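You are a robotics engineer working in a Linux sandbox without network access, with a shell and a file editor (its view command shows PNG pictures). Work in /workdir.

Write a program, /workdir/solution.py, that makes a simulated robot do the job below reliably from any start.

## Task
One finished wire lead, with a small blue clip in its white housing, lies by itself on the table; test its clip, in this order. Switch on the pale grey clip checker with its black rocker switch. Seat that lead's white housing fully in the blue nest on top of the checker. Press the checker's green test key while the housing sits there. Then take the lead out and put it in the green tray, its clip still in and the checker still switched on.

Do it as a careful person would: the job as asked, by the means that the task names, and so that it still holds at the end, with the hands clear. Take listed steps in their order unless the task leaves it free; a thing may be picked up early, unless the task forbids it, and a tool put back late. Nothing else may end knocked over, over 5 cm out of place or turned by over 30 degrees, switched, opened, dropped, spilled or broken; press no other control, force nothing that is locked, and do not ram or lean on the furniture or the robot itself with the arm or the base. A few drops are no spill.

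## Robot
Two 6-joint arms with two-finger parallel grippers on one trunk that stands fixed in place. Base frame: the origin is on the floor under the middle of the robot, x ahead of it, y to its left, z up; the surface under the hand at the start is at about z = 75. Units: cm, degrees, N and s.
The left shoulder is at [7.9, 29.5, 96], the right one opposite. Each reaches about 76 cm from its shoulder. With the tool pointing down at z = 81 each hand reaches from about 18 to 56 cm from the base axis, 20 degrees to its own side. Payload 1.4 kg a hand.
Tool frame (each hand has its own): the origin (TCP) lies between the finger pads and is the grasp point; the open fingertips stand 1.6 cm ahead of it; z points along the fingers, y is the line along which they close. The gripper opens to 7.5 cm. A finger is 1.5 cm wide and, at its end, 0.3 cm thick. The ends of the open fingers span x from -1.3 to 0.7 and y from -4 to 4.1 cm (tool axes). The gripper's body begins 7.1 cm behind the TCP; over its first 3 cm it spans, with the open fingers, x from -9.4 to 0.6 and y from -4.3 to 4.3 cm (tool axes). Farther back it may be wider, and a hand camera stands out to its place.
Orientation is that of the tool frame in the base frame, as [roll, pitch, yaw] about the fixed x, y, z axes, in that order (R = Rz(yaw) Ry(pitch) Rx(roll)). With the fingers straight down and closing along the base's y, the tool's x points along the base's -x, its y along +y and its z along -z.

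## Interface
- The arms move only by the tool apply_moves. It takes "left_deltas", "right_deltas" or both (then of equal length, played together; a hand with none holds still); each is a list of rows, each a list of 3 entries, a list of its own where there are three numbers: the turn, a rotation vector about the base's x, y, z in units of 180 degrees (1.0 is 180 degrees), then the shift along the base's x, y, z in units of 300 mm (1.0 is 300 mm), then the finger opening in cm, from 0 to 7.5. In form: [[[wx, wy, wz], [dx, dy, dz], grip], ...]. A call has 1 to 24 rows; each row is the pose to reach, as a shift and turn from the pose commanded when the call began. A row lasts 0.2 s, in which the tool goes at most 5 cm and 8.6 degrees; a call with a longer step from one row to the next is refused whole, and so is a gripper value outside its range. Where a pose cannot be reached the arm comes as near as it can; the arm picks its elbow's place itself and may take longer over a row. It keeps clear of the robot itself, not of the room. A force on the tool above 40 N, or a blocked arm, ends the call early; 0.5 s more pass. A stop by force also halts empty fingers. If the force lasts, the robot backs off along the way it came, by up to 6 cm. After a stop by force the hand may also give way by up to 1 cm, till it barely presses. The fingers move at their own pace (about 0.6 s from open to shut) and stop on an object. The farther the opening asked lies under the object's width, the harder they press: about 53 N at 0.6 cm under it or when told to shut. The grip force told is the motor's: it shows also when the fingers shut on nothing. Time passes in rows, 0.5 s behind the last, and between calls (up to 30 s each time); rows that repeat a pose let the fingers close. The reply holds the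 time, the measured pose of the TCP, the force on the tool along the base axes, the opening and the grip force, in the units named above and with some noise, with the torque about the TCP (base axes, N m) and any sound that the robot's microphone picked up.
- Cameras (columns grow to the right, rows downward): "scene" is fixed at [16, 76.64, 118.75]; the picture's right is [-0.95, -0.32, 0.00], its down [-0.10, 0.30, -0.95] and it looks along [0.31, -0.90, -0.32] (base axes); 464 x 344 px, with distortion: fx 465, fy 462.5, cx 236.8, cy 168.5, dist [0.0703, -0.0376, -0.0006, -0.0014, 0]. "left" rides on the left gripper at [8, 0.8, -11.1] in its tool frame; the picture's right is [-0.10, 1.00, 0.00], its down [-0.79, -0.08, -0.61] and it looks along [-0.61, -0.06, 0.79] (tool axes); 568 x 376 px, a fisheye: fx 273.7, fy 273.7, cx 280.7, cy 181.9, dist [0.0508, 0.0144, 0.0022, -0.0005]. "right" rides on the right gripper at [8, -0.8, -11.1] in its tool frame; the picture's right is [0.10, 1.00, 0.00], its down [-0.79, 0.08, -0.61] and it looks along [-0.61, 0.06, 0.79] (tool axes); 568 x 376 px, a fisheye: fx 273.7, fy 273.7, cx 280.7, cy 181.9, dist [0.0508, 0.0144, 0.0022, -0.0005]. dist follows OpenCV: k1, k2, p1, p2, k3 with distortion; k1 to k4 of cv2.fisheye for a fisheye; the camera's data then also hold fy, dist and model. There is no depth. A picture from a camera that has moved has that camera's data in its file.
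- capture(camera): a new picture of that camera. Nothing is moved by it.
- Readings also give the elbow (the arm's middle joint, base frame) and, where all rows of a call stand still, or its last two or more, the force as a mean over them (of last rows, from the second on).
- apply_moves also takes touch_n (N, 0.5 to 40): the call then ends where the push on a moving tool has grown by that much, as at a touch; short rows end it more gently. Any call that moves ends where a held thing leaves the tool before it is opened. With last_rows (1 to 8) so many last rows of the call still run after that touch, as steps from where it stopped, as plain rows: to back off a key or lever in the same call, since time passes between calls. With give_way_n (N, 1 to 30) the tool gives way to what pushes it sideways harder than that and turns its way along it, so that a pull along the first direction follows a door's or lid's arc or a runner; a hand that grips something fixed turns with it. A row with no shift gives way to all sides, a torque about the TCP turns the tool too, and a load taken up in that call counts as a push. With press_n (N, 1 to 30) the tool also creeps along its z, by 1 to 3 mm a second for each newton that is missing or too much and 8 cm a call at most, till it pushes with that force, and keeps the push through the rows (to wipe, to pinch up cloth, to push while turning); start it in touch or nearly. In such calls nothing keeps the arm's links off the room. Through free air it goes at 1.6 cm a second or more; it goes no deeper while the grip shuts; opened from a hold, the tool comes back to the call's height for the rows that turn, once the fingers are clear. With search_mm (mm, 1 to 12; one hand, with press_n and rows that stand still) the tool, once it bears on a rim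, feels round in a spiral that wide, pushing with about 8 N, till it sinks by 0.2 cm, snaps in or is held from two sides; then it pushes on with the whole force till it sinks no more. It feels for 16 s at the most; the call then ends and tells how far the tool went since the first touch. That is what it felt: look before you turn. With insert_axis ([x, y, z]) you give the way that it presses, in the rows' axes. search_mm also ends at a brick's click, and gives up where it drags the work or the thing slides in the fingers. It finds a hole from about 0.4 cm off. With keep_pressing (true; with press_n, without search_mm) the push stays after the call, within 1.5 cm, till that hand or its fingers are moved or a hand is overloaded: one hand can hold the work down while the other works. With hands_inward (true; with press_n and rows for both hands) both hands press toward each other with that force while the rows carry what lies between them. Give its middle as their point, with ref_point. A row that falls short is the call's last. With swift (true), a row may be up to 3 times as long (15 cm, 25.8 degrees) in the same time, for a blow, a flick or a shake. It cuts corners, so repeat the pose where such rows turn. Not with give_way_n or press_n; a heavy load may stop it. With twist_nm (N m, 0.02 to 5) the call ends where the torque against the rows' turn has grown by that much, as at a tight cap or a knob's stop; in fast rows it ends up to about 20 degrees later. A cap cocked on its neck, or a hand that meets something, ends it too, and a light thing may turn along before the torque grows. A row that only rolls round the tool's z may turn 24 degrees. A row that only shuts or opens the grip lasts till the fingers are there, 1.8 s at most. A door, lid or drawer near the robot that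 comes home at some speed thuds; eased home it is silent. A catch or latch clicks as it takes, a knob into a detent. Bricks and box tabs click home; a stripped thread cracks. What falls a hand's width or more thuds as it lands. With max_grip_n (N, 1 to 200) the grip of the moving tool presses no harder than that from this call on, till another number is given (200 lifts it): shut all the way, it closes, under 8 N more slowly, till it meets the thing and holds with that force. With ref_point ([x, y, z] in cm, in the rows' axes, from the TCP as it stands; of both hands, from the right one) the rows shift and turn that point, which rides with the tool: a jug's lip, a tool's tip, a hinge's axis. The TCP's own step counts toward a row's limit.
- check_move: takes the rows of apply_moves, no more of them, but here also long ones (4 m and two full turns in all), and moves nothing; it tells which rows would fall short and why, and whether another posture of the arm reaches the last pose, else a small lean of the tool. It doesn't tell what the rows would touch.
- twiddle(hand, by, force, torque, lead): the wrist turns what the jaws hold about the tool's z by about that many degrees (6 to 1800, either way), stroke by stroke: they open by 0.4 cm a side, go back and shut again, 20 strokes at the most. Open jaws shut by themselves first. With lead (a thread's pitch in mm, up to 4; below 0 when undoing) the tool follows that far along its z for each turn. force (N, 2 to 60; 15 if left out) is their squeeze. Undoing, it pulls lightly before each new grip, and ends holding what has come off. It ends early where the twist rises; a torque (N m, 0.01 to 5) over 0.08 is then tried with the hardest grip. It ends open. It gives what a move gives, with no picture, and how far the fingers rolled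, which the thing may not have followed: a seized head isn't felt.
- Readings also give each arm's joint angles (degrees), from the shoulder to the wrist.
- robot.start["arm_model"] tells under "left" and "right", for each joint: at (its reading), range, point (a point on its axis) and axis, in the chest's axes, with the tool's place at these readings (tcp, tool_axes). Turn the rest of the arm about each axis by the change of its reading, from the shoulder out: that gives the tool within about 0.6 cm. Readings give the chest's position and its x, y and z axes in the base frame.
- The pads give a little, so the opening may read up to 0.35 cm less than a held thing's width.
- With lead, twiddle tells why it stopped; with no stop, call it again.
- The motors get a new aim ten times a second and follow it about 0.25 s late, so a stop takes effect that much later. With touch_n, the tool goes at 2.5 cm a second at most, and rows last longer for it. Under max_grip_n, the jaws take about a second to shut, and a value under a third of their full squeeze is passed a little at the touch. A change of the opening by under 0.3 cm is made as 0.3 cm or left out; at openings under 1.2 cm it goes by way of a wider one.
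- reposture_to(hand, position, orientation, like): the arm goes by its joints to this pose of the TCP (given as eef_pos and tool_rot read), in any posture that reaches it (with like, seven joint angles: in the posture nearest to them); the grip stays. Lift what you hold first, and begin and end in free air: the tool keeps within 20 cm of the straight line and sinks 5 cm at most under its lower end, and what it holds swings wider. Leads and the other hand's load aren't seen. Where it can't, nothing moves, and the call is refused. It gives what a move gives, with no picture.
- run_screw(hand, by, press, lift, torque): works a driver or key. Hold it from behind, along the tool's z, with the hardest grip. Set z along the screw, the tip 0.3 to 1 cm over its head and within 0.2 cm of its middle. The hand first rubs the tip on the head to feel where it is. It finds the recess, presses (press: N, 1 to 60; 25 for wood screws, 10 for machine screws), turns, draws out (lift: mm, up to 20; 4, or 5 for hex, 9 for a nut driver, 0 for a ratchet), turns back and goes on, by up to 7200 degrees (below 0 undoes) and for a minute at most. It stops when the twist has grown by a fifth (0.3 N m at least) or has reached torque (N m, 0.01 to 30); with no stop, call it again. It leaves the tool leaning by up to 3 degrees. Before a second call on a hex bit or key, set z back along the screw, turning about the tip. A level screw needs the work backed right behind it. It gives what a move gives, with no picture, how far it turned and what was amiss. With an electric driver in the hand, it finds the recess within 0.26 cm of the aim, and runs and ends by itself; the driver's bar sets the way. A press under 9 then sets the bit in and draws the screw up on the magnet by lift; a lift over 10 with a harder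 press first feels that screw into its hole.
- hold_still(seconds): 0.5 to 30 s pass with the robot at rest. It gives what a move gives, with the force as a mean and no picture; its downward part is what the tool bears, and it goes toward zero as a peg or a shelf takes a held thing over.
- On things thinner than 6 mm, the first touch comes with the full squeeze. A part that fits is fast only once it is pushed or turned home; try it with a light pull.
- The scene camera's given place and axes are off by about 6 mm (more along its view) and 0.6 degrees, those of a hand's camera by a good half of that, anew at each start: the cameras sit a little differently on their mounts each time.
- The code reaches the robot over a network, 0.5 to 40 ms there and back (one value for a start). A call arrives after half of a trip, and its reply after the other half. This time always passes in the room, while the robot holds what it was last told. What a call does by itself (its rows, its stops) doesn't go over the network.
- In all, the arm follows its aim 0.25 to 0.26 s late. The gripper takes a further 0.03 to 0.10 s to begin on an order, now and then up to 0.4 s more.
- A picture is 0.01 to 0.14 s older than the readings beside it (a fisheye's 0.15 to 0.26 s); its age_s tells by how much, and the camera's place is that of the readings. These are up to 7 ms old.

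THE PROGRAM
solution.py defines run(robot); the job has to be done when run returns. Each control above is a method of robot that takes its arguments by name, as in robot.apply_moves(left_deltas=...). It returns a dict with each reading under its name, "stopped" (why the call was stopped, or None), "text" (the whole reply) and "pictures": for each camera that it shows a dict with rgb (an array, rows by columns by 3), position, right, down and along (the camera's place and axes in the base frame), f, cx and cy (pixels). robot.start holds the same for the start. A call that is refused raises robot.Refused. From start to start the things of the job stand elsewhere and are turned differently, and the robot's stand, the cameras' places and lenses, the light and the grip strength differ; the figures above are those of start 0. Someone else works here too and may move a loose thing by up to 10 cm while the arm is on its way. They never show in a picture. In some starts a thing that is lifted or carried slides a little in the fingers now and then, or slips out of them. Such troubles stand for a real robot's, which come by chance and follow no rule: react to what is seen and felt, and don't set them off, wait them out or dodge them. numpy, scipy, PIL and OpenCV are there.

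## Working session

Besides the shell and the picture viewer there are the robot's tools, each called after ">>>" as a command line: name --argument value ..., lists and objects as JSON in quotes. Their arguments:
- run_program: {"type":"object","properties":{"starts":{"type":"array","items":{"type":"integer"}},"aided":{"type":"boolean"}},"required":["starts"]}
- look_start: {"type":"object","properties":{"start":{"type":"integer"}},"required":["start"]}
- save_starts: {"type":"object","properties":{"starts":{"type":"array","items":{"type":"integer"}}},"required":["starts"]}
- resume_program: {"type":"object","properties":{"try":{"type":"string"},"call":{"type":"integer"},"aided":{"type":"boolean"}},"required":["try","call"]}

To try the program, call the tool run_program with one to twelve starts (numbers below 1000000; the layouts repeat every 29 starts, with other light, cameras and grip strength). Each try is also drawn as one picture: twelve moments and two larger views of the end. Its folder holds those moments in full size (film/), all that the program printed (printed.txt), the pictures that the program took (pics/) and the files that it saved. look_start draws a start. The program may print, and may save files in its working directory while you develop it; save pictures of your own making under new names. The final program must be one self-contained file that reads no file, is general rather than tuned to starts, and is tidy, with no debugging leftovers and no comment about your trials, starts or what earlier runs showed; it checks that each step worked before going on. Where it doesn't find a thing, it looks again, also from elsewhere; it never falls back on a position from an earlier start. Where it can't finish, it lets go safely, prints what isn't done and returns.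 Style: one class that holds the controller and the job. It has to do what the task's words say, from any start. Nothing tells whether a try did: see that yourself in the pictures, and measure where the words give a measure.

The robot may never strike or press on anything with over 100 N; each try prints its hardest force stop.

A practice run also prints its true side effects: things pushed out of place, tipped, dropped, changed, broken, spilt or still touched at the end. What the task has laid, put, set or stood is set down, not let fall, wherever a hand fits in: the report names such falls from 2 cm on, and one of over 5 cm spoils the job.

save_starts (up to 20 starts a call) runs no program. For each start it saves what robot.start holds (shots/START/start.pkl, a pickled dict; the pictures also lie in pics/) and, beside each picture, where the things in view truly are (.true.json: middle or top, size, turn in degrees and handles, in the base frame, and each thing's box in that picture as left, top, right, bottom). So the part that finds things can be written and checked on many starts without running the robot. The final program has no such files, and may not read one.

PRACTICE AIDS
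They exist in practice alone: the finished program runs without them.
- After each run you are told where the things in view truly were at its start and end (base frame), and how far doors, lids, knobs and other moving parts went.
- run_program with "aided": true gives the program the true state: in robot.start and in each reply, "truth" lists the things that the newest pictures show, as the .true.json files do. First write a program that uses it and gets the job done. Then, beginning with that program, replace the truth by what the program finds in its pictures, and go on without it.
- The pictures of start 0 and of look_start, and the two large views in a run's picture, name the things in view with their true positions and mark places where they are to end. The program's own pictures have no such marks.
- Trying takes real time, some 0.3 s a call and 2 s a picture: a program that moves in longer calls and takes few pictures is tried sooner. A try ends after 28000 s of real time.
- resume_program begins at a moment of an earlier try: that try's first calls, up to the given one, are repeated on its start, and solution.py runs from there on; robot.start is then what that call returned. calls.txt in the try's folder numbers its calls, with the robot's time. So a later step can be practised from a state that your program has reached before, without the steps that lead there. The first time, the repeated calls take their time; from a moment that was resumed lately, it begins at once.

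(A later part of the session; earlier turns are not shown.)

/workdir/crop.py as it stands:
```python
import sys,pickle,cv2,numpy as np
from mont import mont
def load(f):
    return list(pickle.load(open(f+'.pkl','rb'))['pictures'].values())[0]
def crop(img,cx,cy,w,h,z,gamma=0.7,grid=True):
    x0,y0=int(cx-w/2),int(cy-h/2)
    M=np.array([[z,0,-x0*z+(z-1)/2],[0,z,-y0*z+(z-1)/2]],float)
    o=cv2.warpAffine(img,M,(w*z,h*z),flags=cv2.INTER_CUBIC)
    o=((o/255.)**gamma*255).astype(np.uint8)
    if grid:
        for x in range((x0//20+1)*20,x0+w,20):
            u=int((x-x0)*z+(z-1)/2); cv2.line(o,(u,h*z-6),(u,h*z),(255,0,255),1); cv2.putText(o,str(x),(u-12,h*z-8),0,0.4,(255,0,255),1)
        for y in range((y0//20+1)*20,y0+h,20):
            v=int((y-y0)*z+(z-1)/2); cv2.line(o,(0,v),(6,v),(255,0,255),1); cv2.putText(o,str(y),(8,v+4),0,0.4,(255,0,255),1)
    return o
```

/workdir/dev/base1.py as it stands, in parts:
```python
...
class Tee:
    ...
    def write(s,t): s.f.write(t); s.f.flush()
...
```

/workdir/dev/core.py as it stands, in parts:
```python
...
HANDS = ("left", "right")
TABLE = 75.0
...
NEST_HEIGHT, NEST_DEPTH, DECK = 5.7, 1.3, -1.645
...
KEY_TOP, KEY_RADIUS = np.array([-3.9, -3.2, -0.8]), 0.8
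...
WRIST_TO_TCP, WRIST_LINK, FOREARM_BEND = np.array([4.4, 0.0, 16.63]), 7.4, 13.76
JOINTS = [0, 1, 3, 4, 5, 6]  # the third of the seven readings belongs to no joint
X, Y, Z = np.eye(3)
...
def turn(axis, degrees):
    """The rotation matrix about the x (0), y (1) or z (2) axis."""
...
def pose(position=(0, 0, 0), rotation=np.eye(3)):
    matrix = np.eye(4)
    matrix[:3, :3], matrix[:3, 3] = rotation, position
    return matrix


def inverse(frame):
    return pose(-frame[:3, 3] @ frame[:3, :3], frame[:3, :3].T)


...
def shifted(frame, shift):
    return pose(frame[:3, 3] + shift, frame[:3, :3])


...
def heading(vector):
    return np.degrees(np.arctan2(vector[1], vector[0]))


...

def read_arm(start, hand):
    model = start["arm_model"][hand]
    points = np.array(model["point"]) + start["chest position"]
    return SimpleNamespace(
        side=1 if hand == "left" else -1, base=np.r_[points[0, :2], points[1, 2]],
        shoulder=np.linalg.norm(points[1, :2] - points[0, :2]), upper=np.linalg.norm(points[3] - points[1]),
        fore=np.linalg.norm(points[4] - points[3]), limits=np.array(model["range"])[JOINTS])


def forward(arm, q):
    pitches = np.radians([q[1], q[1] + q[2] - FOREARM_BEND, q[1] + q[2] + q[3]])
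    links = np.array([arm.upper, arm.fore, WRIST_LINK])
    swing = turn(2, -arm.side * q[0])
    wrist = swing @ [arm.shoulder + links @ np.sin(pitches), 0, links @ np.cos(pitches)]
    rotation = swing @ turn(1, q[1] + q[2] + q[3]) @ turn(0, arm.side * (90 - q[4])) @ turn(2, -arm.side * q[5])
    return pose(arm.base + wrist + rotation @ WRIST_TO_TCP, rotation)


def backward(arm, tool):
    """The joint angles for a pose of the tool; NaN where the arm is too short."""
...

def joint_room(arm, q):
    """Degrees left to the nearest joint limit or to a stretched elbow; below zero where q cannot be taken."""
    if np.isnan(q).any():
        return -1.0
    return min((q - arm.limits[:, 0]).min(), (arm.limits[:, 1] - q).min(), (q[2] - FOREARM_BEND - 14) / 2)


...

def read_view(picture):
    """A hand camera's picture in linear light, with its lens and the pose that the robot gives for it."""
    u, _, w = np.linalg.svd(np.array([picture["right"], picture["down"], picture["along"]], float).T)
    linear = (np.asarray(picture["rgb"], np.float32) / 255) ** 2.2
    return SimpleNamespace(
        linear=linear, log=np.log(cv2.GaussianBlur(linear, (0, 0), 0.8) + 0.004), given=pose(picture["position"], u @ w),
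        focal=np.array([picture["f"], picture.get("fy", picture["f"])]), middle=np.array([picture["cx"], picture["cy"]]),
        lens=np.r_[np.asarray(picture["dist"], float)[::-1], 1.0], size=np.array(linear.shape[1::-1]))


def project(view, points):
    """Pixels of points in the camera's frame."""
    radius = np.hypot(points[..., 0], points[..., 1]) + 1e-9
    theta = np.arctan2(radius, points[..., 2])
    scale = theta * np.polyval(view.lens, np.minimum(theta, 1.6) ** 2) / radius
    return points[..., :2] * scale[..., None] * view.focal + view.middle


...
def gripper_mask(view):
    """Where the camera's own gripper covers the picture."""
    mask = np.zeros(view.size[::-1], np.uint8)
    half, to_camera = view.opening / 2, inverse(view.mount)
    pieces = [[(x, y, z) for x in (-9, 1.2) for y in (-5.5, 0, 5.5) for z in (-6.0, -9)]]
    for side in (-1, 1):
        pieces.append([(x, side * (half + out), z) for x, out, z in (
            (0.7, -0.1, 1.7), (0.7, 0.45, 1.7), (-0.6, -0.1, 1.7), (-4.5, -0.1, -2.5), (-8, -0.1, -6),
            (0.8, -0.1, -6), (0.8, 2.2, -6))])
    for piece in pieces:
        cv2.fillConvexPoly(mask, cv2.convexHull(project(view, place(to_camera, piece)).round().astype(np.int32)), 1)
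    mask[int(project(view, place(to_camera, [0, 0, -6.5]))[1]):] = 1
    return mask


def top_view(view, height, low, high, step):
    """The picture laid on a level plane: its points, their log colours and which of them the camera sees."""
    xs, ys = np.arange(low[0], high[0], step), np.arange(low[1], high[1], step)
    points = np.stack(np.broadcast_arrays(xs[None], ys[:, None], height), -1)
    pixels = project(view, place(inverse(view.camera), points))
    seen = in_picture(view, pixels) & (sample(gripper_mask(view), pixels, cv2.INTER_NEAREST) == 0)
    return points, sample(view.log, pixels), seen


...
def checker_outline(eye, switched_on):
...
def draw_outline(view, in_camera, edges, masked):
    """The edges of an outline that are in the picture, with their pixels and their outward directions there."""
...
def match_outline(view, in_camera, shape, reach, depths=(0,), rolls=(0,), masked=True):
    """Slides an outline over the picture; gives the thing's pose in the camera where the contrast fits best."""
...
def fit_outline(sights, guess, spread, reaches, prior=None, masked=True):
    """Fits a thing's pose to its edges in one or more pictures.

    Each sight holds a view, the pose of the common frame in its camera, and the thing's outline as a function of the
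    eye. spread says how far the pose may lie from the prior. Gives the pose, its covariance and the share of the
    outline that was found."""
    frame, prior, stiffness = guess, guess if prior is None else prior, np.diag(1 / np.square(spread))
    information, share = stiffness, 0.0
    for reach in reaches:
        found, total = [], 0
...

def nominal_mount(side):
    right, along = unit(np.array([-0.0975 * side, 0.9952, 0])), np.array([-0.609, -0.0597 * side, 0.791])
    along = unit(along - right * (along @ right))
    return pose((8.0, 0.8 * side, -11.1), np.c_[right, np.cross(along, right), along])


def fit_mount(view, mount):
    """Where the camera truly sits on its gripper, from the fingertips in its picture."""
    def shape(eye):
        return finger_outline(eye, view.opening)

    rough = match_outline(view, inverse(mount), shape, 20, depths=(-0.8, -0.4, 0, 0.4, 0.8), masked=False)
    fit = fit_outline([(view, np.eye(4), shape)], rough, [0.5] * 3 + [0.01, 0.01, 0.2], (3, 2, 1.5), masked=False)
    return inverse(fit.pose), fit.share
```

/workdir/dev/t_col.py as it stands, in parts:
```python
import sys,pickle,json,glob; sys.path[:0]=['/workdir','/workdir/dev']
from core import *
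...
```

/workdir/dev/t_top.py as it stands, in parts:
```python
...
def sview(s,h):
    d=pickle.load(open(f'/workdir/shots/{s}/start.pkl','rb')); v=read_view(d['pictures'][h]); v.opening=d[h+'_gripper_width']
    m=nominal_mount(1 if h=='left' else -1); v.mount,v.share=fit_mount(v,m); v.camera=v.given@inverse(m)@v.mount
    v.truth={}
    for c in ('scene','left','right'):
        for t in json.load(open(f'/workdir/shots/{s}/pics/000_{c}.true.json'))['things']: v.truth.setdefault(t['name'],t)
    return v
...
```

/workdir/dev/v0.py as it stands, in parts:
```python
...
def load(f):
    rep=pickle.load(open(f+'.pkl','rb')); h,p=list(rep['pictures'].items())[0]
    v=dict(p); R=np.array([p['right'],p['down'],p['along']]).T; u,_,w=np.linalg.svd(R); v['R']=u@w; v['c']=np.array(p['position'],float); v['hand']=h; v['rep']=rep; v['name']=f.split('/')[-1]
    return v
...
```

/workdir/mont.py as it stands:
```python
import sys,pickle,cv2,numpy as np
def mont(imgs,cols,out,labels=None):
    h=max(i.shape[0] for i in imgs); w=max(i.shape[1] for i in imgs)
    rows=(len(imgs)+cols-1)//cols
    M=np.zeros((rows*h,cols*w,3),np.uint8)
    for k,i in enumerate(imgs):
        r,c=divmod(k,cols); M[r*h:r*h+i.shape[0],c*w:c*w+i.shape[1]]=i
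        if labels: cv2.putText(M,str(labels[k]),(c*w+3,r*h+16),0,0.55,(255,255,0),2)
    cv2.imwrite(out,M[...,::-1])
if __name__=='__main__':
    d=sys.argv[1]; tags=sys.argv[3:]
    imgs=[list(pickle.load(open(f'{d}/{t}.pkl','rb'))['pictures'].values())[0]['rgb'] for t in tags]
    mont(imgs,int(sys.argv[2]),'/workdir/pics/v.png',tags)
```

View /workdir/pics/v.png

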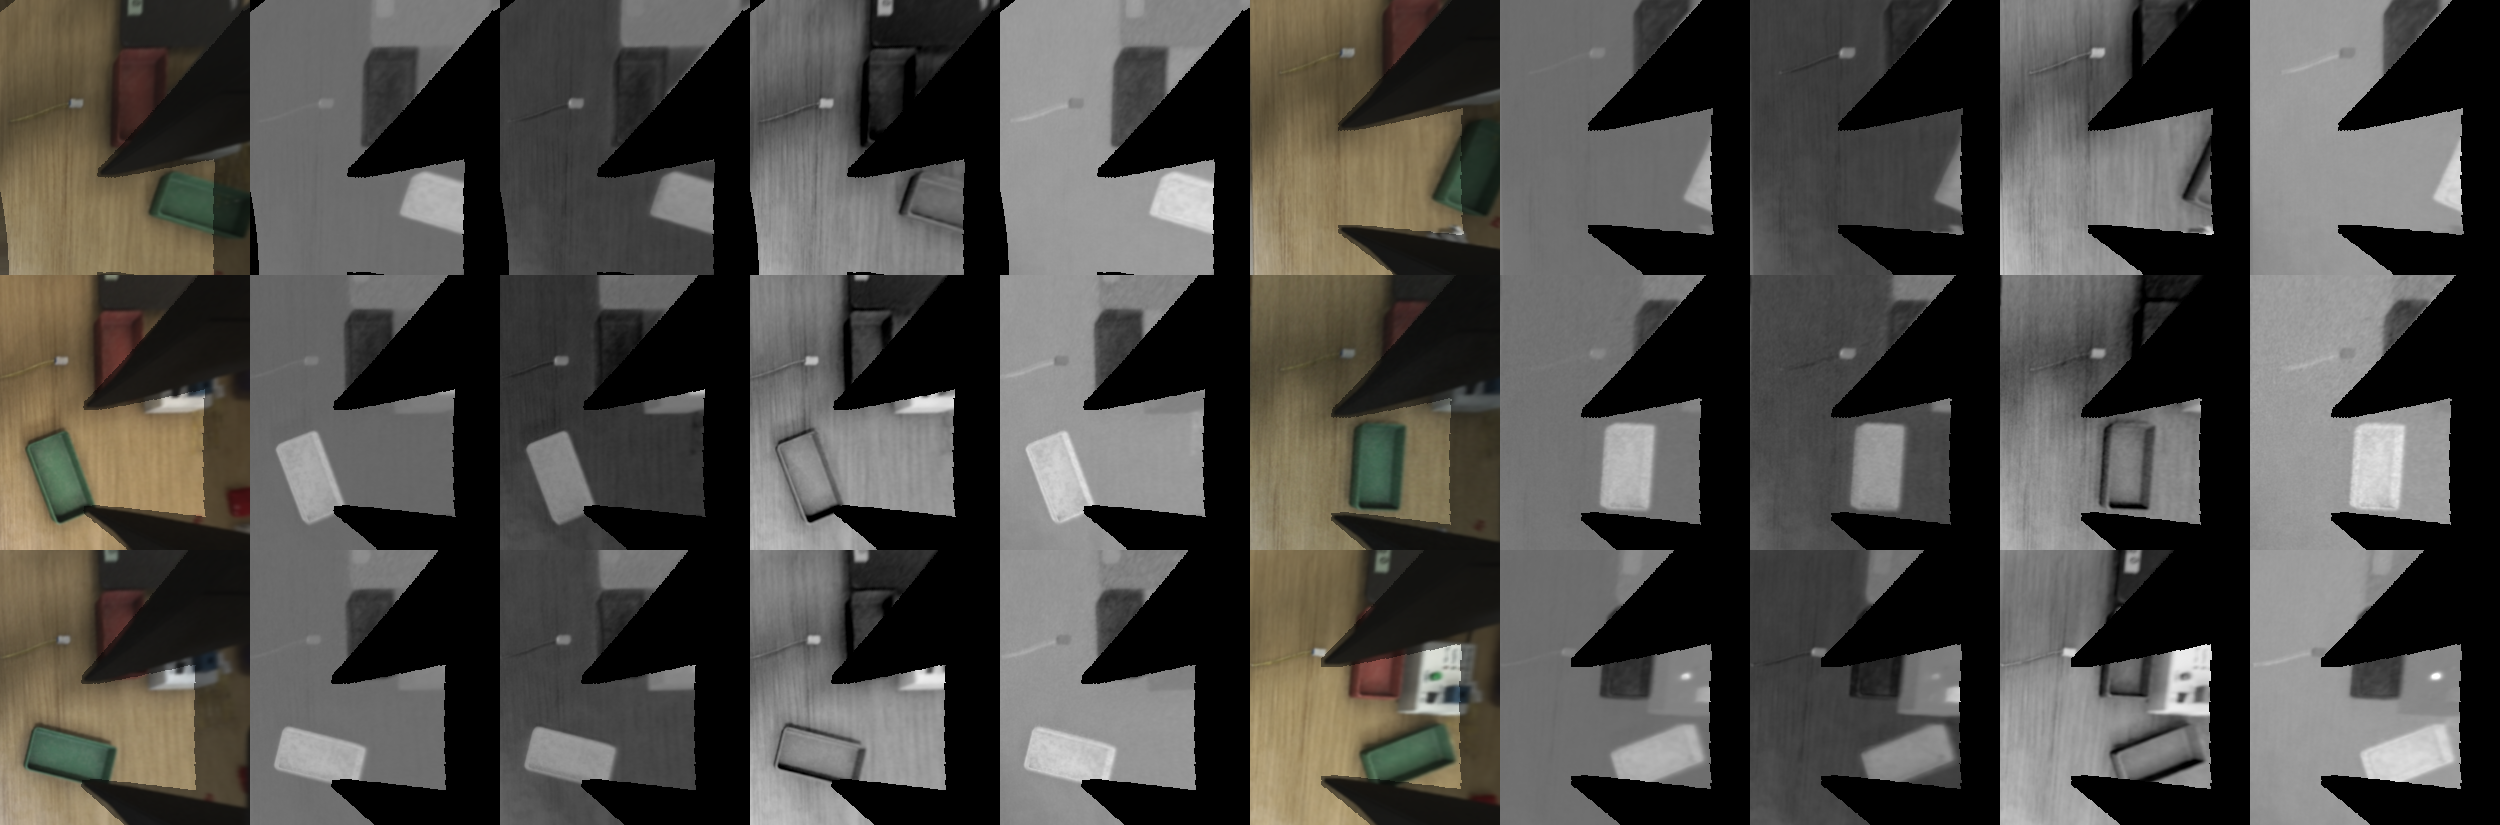

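```bash
cd /workdir && python3 - <<'E'
import re
s=open('dev/core.py').read()
# cameras
a=s.index('def read_view(picture):'); b=s.index('def project(view')
s=s[:a]+'''def read_tool(reply, hand):
    return pose(reply[hand + "_eef_pos"], Rotation.from_euler("xyz", reply[hand + "_tool_rot"], degrees=True).as_matrix())


def read_mount(start, hand):
    """The pose of a hand's camera on its gripper, as the robot gives it."""
    picture = start["pictures"][hand]
    u, _, w = np.linalg.svd(np.array([picture["right"], picture["down"], picture["along"]], float).T)
    return inverse(read_tool(start, hand)) @ pose(picture["position"], u @ w)


def read_view(picture, arm):
    """A hand camera's picture in linear and in log light, with its lens and the arm's state when it was taken."""
    linear = (np.asarray(picture["rgb"], np.float32) / 255) ** 2.2
    return SimpleNamespace(
        linear=linear, log=np.log(cv2.GaussianBlur(linear, (0, 0), 0.8) + 0.004), size=np.array(linear.shape[1::-1]),
        focal=np.array([picture["f"], picture.get("fy", picture["f"])]), middle=np.array([picture["cx"], picture["cy"]]),
        lens=np.r_[np.asarray(picture["dist"], float)[::-1], 1.0], arm=arm, q=arm.q, opening=arm.opening)


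def camera_pose(view):
    return tool_pose(view.arm, view.q) @ view.arm.mount


'''+s[b:]
s=s.replace("inverse(view.mount)","inverse(view.arm.mount)").replace("inverse(view.camera)","inverse(camera_pose(view))")
a=s.index('def nominal_mount'); b=s.index('def fit_mount')
s=s[:a]+s[b:]
a=s.index('def read_arm'); b=s.index('def forward')
s=s[:a]+'''def read_arm(start, hand):
    """An arm's build and state. Its offsets, shift and mount stand for the errors of its readings."""
    model = start["arm_model"][hand]
    points = np.array(model["point"]) + start["chest position"]
    arm = SimpleNamespace(
        name=hand, side=1 if hand == "left" else -1, base=np.r_[points[0, :2], points[1, 2]],
        shoulder=np.linalg.norm(points[1, :2] - points[0, :2]), upper=np.linalg.norm(points[3] - points[1]),
        fore=np.linalg.norm(points[4] - points[3]), limits=np.array(model["range"])[JOINTS],
        offsets=np.zeros(6), shift=np.zeros(3), mount=read_mount(start, hand), mount_share=0.0,
        opening=start[hand + "_gripper_width"], grip=WIDE_OPEN)
    arm.q = arm.aim = backward(arm, read_tool(start, hand))
    return arm


'''+s[b:]
s=s.replace('''def joint_room(arm, q):''','''def tool_pose(arm, q):
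    """Where the tool truly is at these readings."""
    return shifted(forward(arm, q + arm.offsets), arm.shift)


def joints_for(arm, tool):
    return backward(arm, shifted(tool, -arm.shift)) - arm.offsets


def joint_room(arm, q):''')
s=s.replace('JOINTS = [0','WIDE_OPEN = 7.5\nJOINTS = [0')
s+='''

# ---------------------------------------------------------------- finding things

def grid(xs, ys):
    return np.array(list(product(xs, ys)), float)


def match_pattern(view, height, area, step, contrasts, yaws):
    """Scores a pattern at every place of a level plane; gives the places, the best scores and their yaws.

    A contrast holds points inside, points outside, and the mix of log colours by which they differ by about 1. The
    weakest contrast counts."""
    points, colours, seen = top_view(view, height, *area, step)
    pad = int(max(np.linalg.norm(np.vstack(c[:2]), axis=1).max() for c in contrasts) / step) + 2
    maps = [np.pad(np.where(seen, colours @ np.float32(mix), np.nan), pad, constant_values=np.nan) for *_, mix in contrasts]
    best, best_yaw = np.zeros(seen.shape), np.zeros(seen.shape)
    for yaw in yaws:
        def mean(image, spots):
            cells = pad + np.rint(spots @ turn(2, yaw)[:2, :2].T / step).astype(int)
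            return sum(image[row:row + seen.shape[0], col:col + seen.shape[1]] for col, row in cells) / len(spots)

        score = np.min([mean(image, inside) - mean(image, outside) for image, (inside, outside, _) in zip(maps, contrasts)], 0)
        best_yaw[score > best] = yaw
        best = np.fmax(best, score)
    return points, best, best_yaw


def peaks(points, scores, yaws, least, apart, count):
    """The level poses at the highest scores."""
    scores = scores.copy()
    for _ in range(count):
        at = np.unravel_index(scores.argmax(), scores.shape)
        if scores[at] < least:
            return
        scores[np.linalg.norm(points - points[at], axis=2) < apart] = 0
        yield pose(points[at], turn(2, yaws[at]))


def around(point, reach):
    return point[:2] - reach, point[:2] + reach


def fit_checker(view, guess, switched_on, reach=10):
    """The checker's pose in the camera, from a guess in the base frame; None if it isn't there."""
    def shape(eye):
        return checker_outline(eye, switched_on)

    in_camera = inverse(camera_pose(view)) @ guess
    distance = np.linalg.norm(in_camera[:3, 3])
    rough = match_outline(view, in_camera, shape, reach, distance * np.linspace(-1, 1, 5) * reach / 150,
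                          np.linspace(-1, 1, 5) * reach / 2)
    fit = fit_outline([(view, np.eye(4), shape)], rough, [2] * 3 + [5] * 3, (4, 3, 2, 1.5))
    return fit if fit.share > 0.6 else None


def spot_checker(view, area):
    """Rough poses at which a green key and a blue nest stand on a pale deck."""
    key, nest = grid([KEY_TOP[0]], [KEY_TOP[1]]), grid((-0.8, 0.8), (-0.8, 0.8))
    deck = np.array([(-3.9, -1.5), (-3.9, -4.9), (-1.9, -3.2), (0.5, -3.4), (-4.5, -7)])
    contrasts = [(key, deck, (-0.8, 0.8, 0)), (nest, deck, (-1, 0, 1)), (deck, nest, (0.7, 0, 0))]
    found = match_pattern(view, TABLE + NEST_HEIGHT - 0.7, area, 0.3, contrasts, range(0, 360, 10))
    return [shifted(spot, 0.7 * Z) for spot in peaks(*found, 0.4, 3, 3)]
'''
open('dev/core.py','w').write(s)
E
cat > dev/util.py <<'E'
import sys,pickle,json,glob,time; sys.path[:0]=['/workdir','/workdir/dev']
from core import *
from mont import mont
np.set_printoptions(precision=2,suppress=True,linewidth=220)
def pview(r,h,start):
    arm=read_arm(start,h); arm.q=backward(arm,read_tool(r,h)); arm.opening=r[h+'_gripper_width']
    return read_view(r['pictures'][h],arm)
def rgb(v): return (v.linear**(1/2.2)*255).clip(0,255).astype(np.uint8)
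def overlay(v,in_camera,edges,size=200,zoom=None,masked=True,label=None):
    e,p,n=draw_outline(v,in_camera,edges,masked)
    if not len(p): return cv2.resize(rgb(v),(size*2,size*2))
    c=(p.min(0)+p.max(0))/2; w=max((p.max(0)-p.min(0)).max()*1.2+10,40); z=zoom or 2*size/w
    M=np.array([[z,0,size-c[0]*z],[0,z,size-c[1]*z]])
    o=cv2.warpAffine(((v.linear/np.percentile(v.linear,99.5)).clip(0,1)**(1/2.4)*255).astype(np.uint8),M,(2*size,2*size),flags=cv2.INTER_CUBIC)
    for a in p*z+M[:,2]: cv2.circle(o,tuple((a*16).astype(int)),20,(255,0,255),-1,cv2.LINE_AA,4)
    if label: cv2.putText(o,label,(3,14),0,0.45,(255,255,0),1)
    return o
E
cat > dev/t_chk.py <<'E'
from util import *
d=pickle.load(open('/workdir/shots/17/start.pkl','rb')); out=[]
for run in ('007_start17','007_start46'):
  for h in HANDS:
    for f in sorted(glob.glob(f'/workdir/runs/{run}/{h[0]}??.pkl'))[::3]:
        v=pview(pickle.load(open(f,'rb')),h,d); t=time.time()
        sp=spot_checker(v,(np.array([35,-30]),np.array([80,30]))); t1=time.time()
        fit=fit_checker(v,sp[0],False,16) if sp else None
        print(f[-20:],len(sp),sp and (sp[0][:3,3],heading(sp[0][:3,0])),fit and (round(fit.share,2),(camera_pose(v)@fit.pose)[:3,3],np.sqrt(np.diag(fit.covariance))),round(t1-t,2),round(time.time()-t1,2))
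        if fit: out.append(overlay(v,fit.pose,checker_outline(inverse(fit.pose)[:3,3],False)))
mont(out[::3],4,'/workdir/pics/v.png')
E
cd dev && python3 t_chk.py
```

```text
/007_start17/l00.pkl 3 (array([57.5,  0.3, 80.7]), np.float64(0.0)) (np.float64(0.97), array([57.45,  0.29, 80.08]), array([0.01, 0.01, 0.02, 0.13, 0.18, 0.09])) 0.05 0.31
/007_start17/l03.pkl 3 (array([57.2,  0.3, 80.7]), np.float64(0.0)) (np.float64(0.88), array([57.4 ,  0.  , 80.13]), array([0.01, 0.01, 0.02, 0.22, 0.27, 0.13])) 0.05 0.27
/007_start17/l06.pkl 3 (array([57.2,  0.3, 80.7]), np.float64(0.0)) (np.float64(0.85), array([57.18, -0.06, 80.23]), array([0.01, 0.01, 0.03, 0.17, 0.21, 0.08])) 0.04 0.28
/007_start17/l09.pkl 3 (array([57.5, -0.3, 80.7]), np.float64(-10.000000000000004)) (np.float64(0.98), array([57.33, -0.27, 80.08]), array([0.01, 0.02, 0.02, 0.1 , 0.14, 0.09])) 0.04 0.31
/007_start17/l12.pkl 3 (array([56.9, -0.3, 80.7]), np.float64(-10.000000000000004)) None 0.04 0.26
/007_start17/l15.pkl 3 (array([57.2,  0. , 80.7]), np.float64(-19.999999999999993)) None 0.05 0.25
/007_start17/l18.pkl 3 (array([57.8,  0. , 80.7]), np.float64(0.0)) (np.float64(0.97), array([57.48, -0.24, 80.42]), array([0.02, 0.01, 0.01, 0.08, 0.12, 0.09])) 0.04 0.25
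/007_start17/l21.pkl 3 (array([66.2, 10.2, 80.7]), np.float64(-170.0)) None 0.04 0.24
/007_start17/r00.pkl 3 (array([57.5, -0.6, 80.7]), np.float64(0.0)) (np.float64(0.91), array([57.22, -0.9 , 80.39]), array([0.01, 0.01, 0.02, 0.21, 0.23, 0.11])) 0.04 0.3
/007_start17/r03.pkl 3 (array([56.9, -0.3, 80.7]), np.float64(10.0)) None 0.04 0.29
/007_start17/r06.pkl 3 (array([74.6,  7.5, 80.7]), np.float64(-90.00000000000001)) None 0.04 0.26
/007_start17/r09.pkl 3 (array([57.8, -0.3, 80.7]), np.float64(0.0)) (np.float64(0.91), array([57.64, -0.42, 80.64]), array([0.01, 0.02, 0.03, 0.29, 0.2 , 0.13])) 0.04 0.26
/007_start17/r12.pkl 3 (array([72.5,  8.7, 80.7]), np.float64(-120.00000000000001)) None 0.04 0.27
/007_start17/r15.pkl 3 (array([58.4,  0.9, 80.7]), np.float64(0.0)) (np.float64(0.83), array([58.16, -0.09, 81.61]), array([0.02, 0.03, 0.02, 0.13, 0.14, 0.17])) 0.04 0.28
/007_start17/r18.pkl 3 (array([58.4,  0.3, 80.7]), np.float64(-10.000000000000004)) (np.float64(0.88), array([57.54,  0.14, 81.31]), array([0.02, 0.01, 0.02, 0.21, 0.18, 0.14])) 0.04 0.3
/007_start17/r21.pkl 3 (array([58.7, -0.9, 80.7]), np.float64(-19.999999999999993)) None 0.04 0.31
/007_start46/l00.pkl 3 (array([56.9, -0.3, 80.7]), np.float64(0.0)) (np.float64(0.99), array([56.87, -0.56, 79.69]), array([0.01, 0.01, 0.02, 0.13, 0.15, 0.09])) 0.04 0.28
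/007_start46/l03.pkl 3 (array([57.2, -0.9, 80.7]), np.float64(0.0)) (np.float64(0.93), array([57.78, -0.95, 79.5 ]), array([0.01, 0.01, 0.02, 0.18, 0.22, 0.12])) 0.04 0.38
/007_start46/l06.pkl 3 (array([57.5, -0.9, 80.7]), np.float64(0.0)) (np.float64(0.93), array([57.46, -1.06, 79.79]), array([0.01, 0.01, 0.03, 0.17, 0.18, 0.08])) 0.04 0.31
/007_start46/l09.pkl 3 (array([57.8, -1.8, 80.7]), np.float64(-19.999999999999993)) None 0.05 0.3
/007_start46/l12.pkl 3 (array([58.4, -1.5, 80.7]), np.float64(-19.999999999999993)) None 0.05 0.3
/007_start46/l15.pkl 3 (array([58.7, -1.5, 80.7]), np.float64(-19.999999999999993)) None 0.03 0.27
/007_start46/l18.pkl 3 (array([59. , -0.6, 80.7]), np.float64(0.0)) (np.float64(0.99), array([58.53, -0.64, 80.51]), array([0.02, 0.01, 0.01, 0.08, 0.13, 0.1 ])) 0.06 0.4
/007_start46/l21.pkl 3 (array([59.3, -0.3, 80.7]), np.float64(0.0)) (np.float64(0.98), array([58.8 , -0.5 , 80.66]), array([0.02, 0.01, 0.01, 0.11, 0.14, 0.11])) 0.04 0.29
/007_start46/r00.pkl 3 (array([57.5, -0.6, 80.7]), np.float64(0.0)) (np.float64(0.96), array([57.33, -0.87, 80.37]), array([0.01, 0.01, 0.02, 0.2 , 0.23, 0.11])) 0.04 0.33
/007_start46/r03.pkl 3 (array([57.2,  0. , 80.7]), np.float64(10.0)) None 0.05 0.31
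/007_start46/r06.pkl 3 (array([74. ,  6.3, 80.7]), np.float64(-100.0)) None 0.04 0.27
/007_start46/r09.pkl 3 (array([58.1, -0.6, 80.7]), np.float64(-10.000000000000004)) (np.float64(0.89), array([57.69, -0.41, 80.58]), array([0.01, 0.02, 0.03, 0.3 , 0.28, 0.15])) 0.05 0.27
/007_start46/r12.pkl 3 (array([72.2,  8.4, 80.7]), np.float64(-120.00000000000001)) None 0.06 0.45
/007_start46/r15.pkl 3 (array([71.9,  9.6, 80.7]), np.float64(-130.0)) None 0.06 0.23
/007_start46/r18.pkl 3 (array([58.4,  0.3, 80.7]), np.float64(-10.000000000000004)) (np.float64(0.78), array([57.61,  0.17, 81.17]), array([0.02, 0.02, 0.03, 0.26, 0.33, 0.17])) 0.08 0.53
/007_start46/r21.pkl 3 (array([58.7, -0.9, 80.7]), np.float64(-19.999999999999993)) None 0.03 0.25
```

View /workdir/pics/v.png

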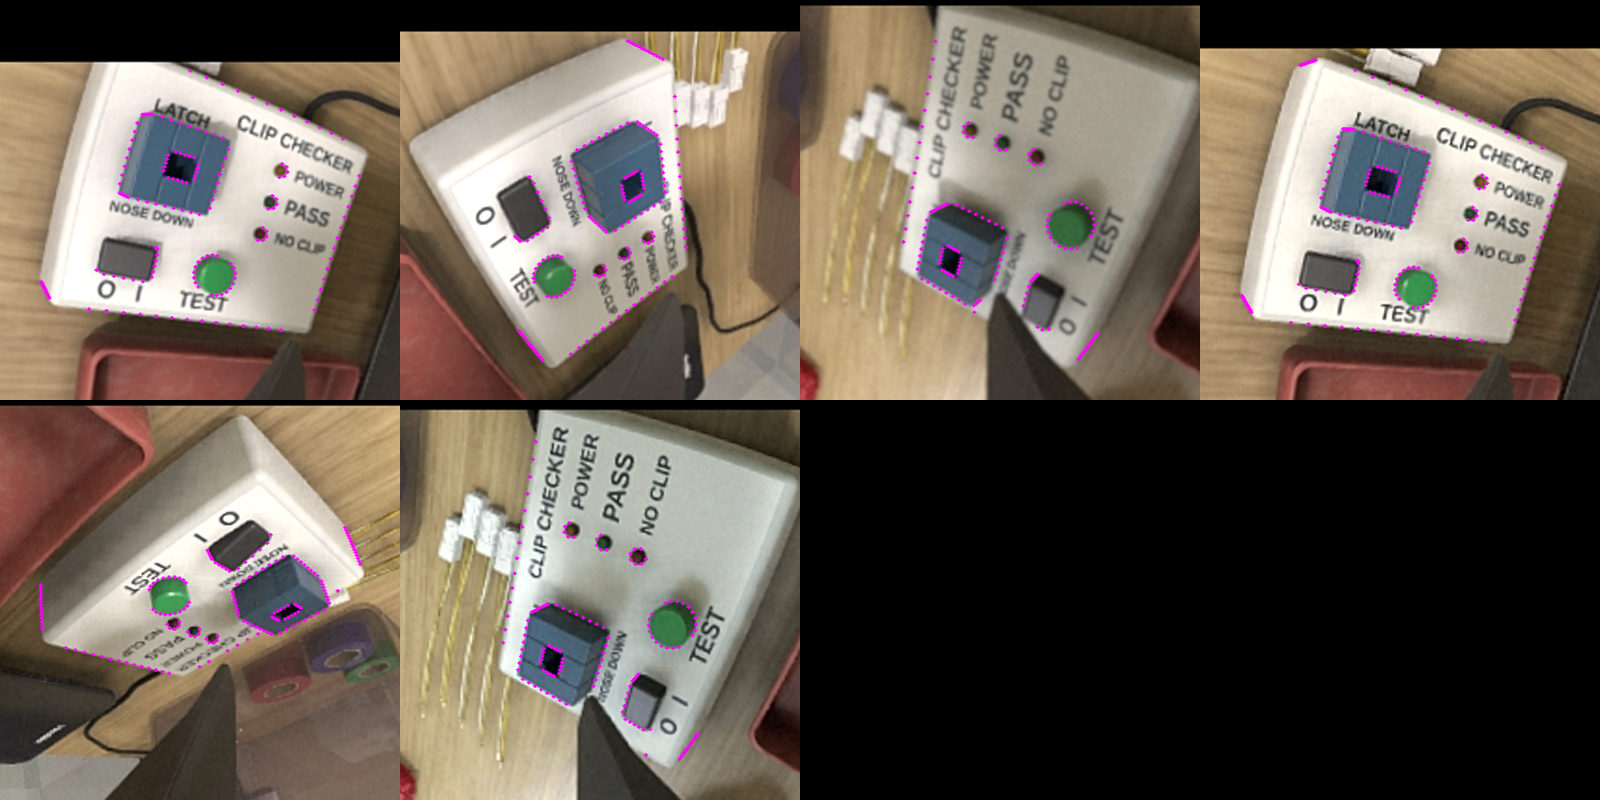

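```bash
cd /workdir && python3 mont.py runs/005_start17 3 b0 b1 b2 b3 b4 b5 && cp pics/v.png pics/v1.png; python3 mont.py runs/006_start17 3 c1 c3 c5 c7 c9 c11 && cp pics/v.png pics/v2.png; ls pics | head -30
```

```text
m0.png
m12.png
m18.png
m24.png
m6.png
v.png
v1.png
v2.png
```

View /workdir/pics/v1.png

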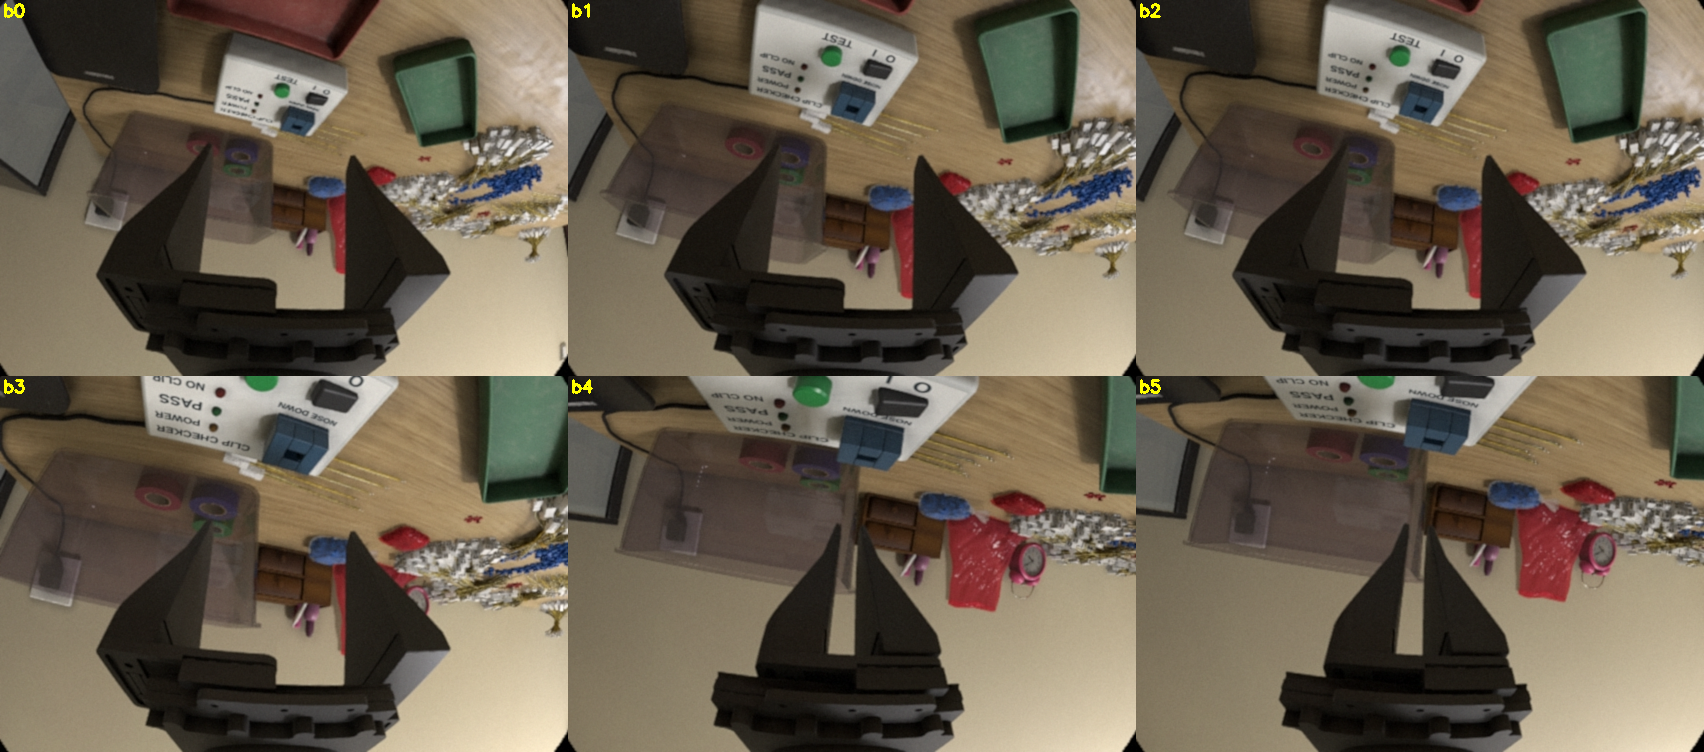

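View /workdir/pics/v2.png

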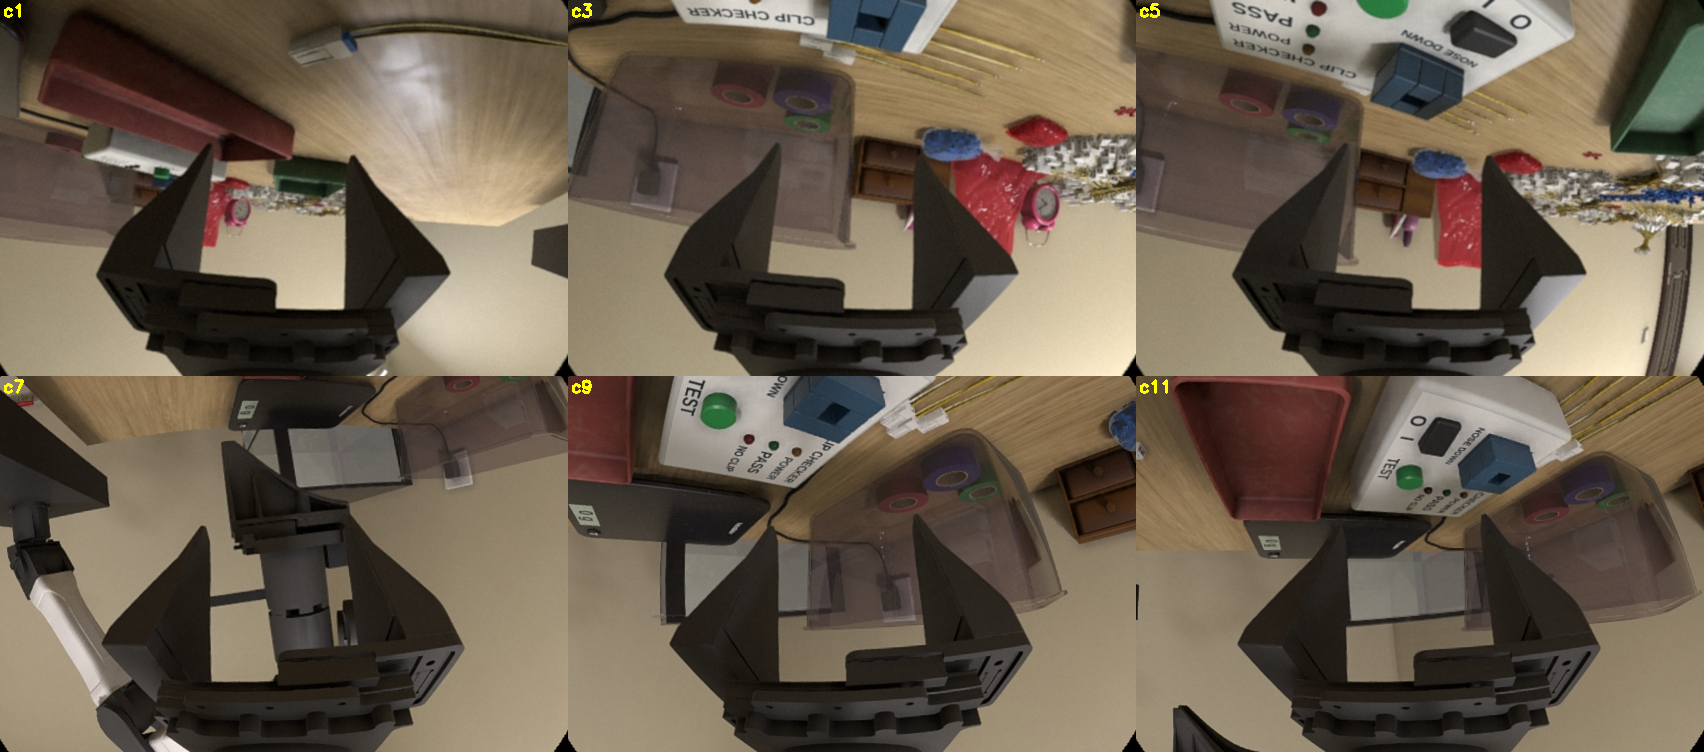

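```bash
cd /workdir && python3 - <<'E'
from crop import *
o=[crop(load('runs/006_start17/c1')['rgb'],325,45,90,70,8,0.8,False),crop(load('runs/006_start17/c0')['rgb'],316,30,90,70,8,0.8,False),crop(load('runs/004_start2/a1')['rgb'],297,97,90,70,8,1.3,False),crop(load('runs/006_start17/c10')['rgb'],305,35,90,70,8,0.55,False)]
mont(o,2,'pics/v.png')
E
```

```text
(no output)
```

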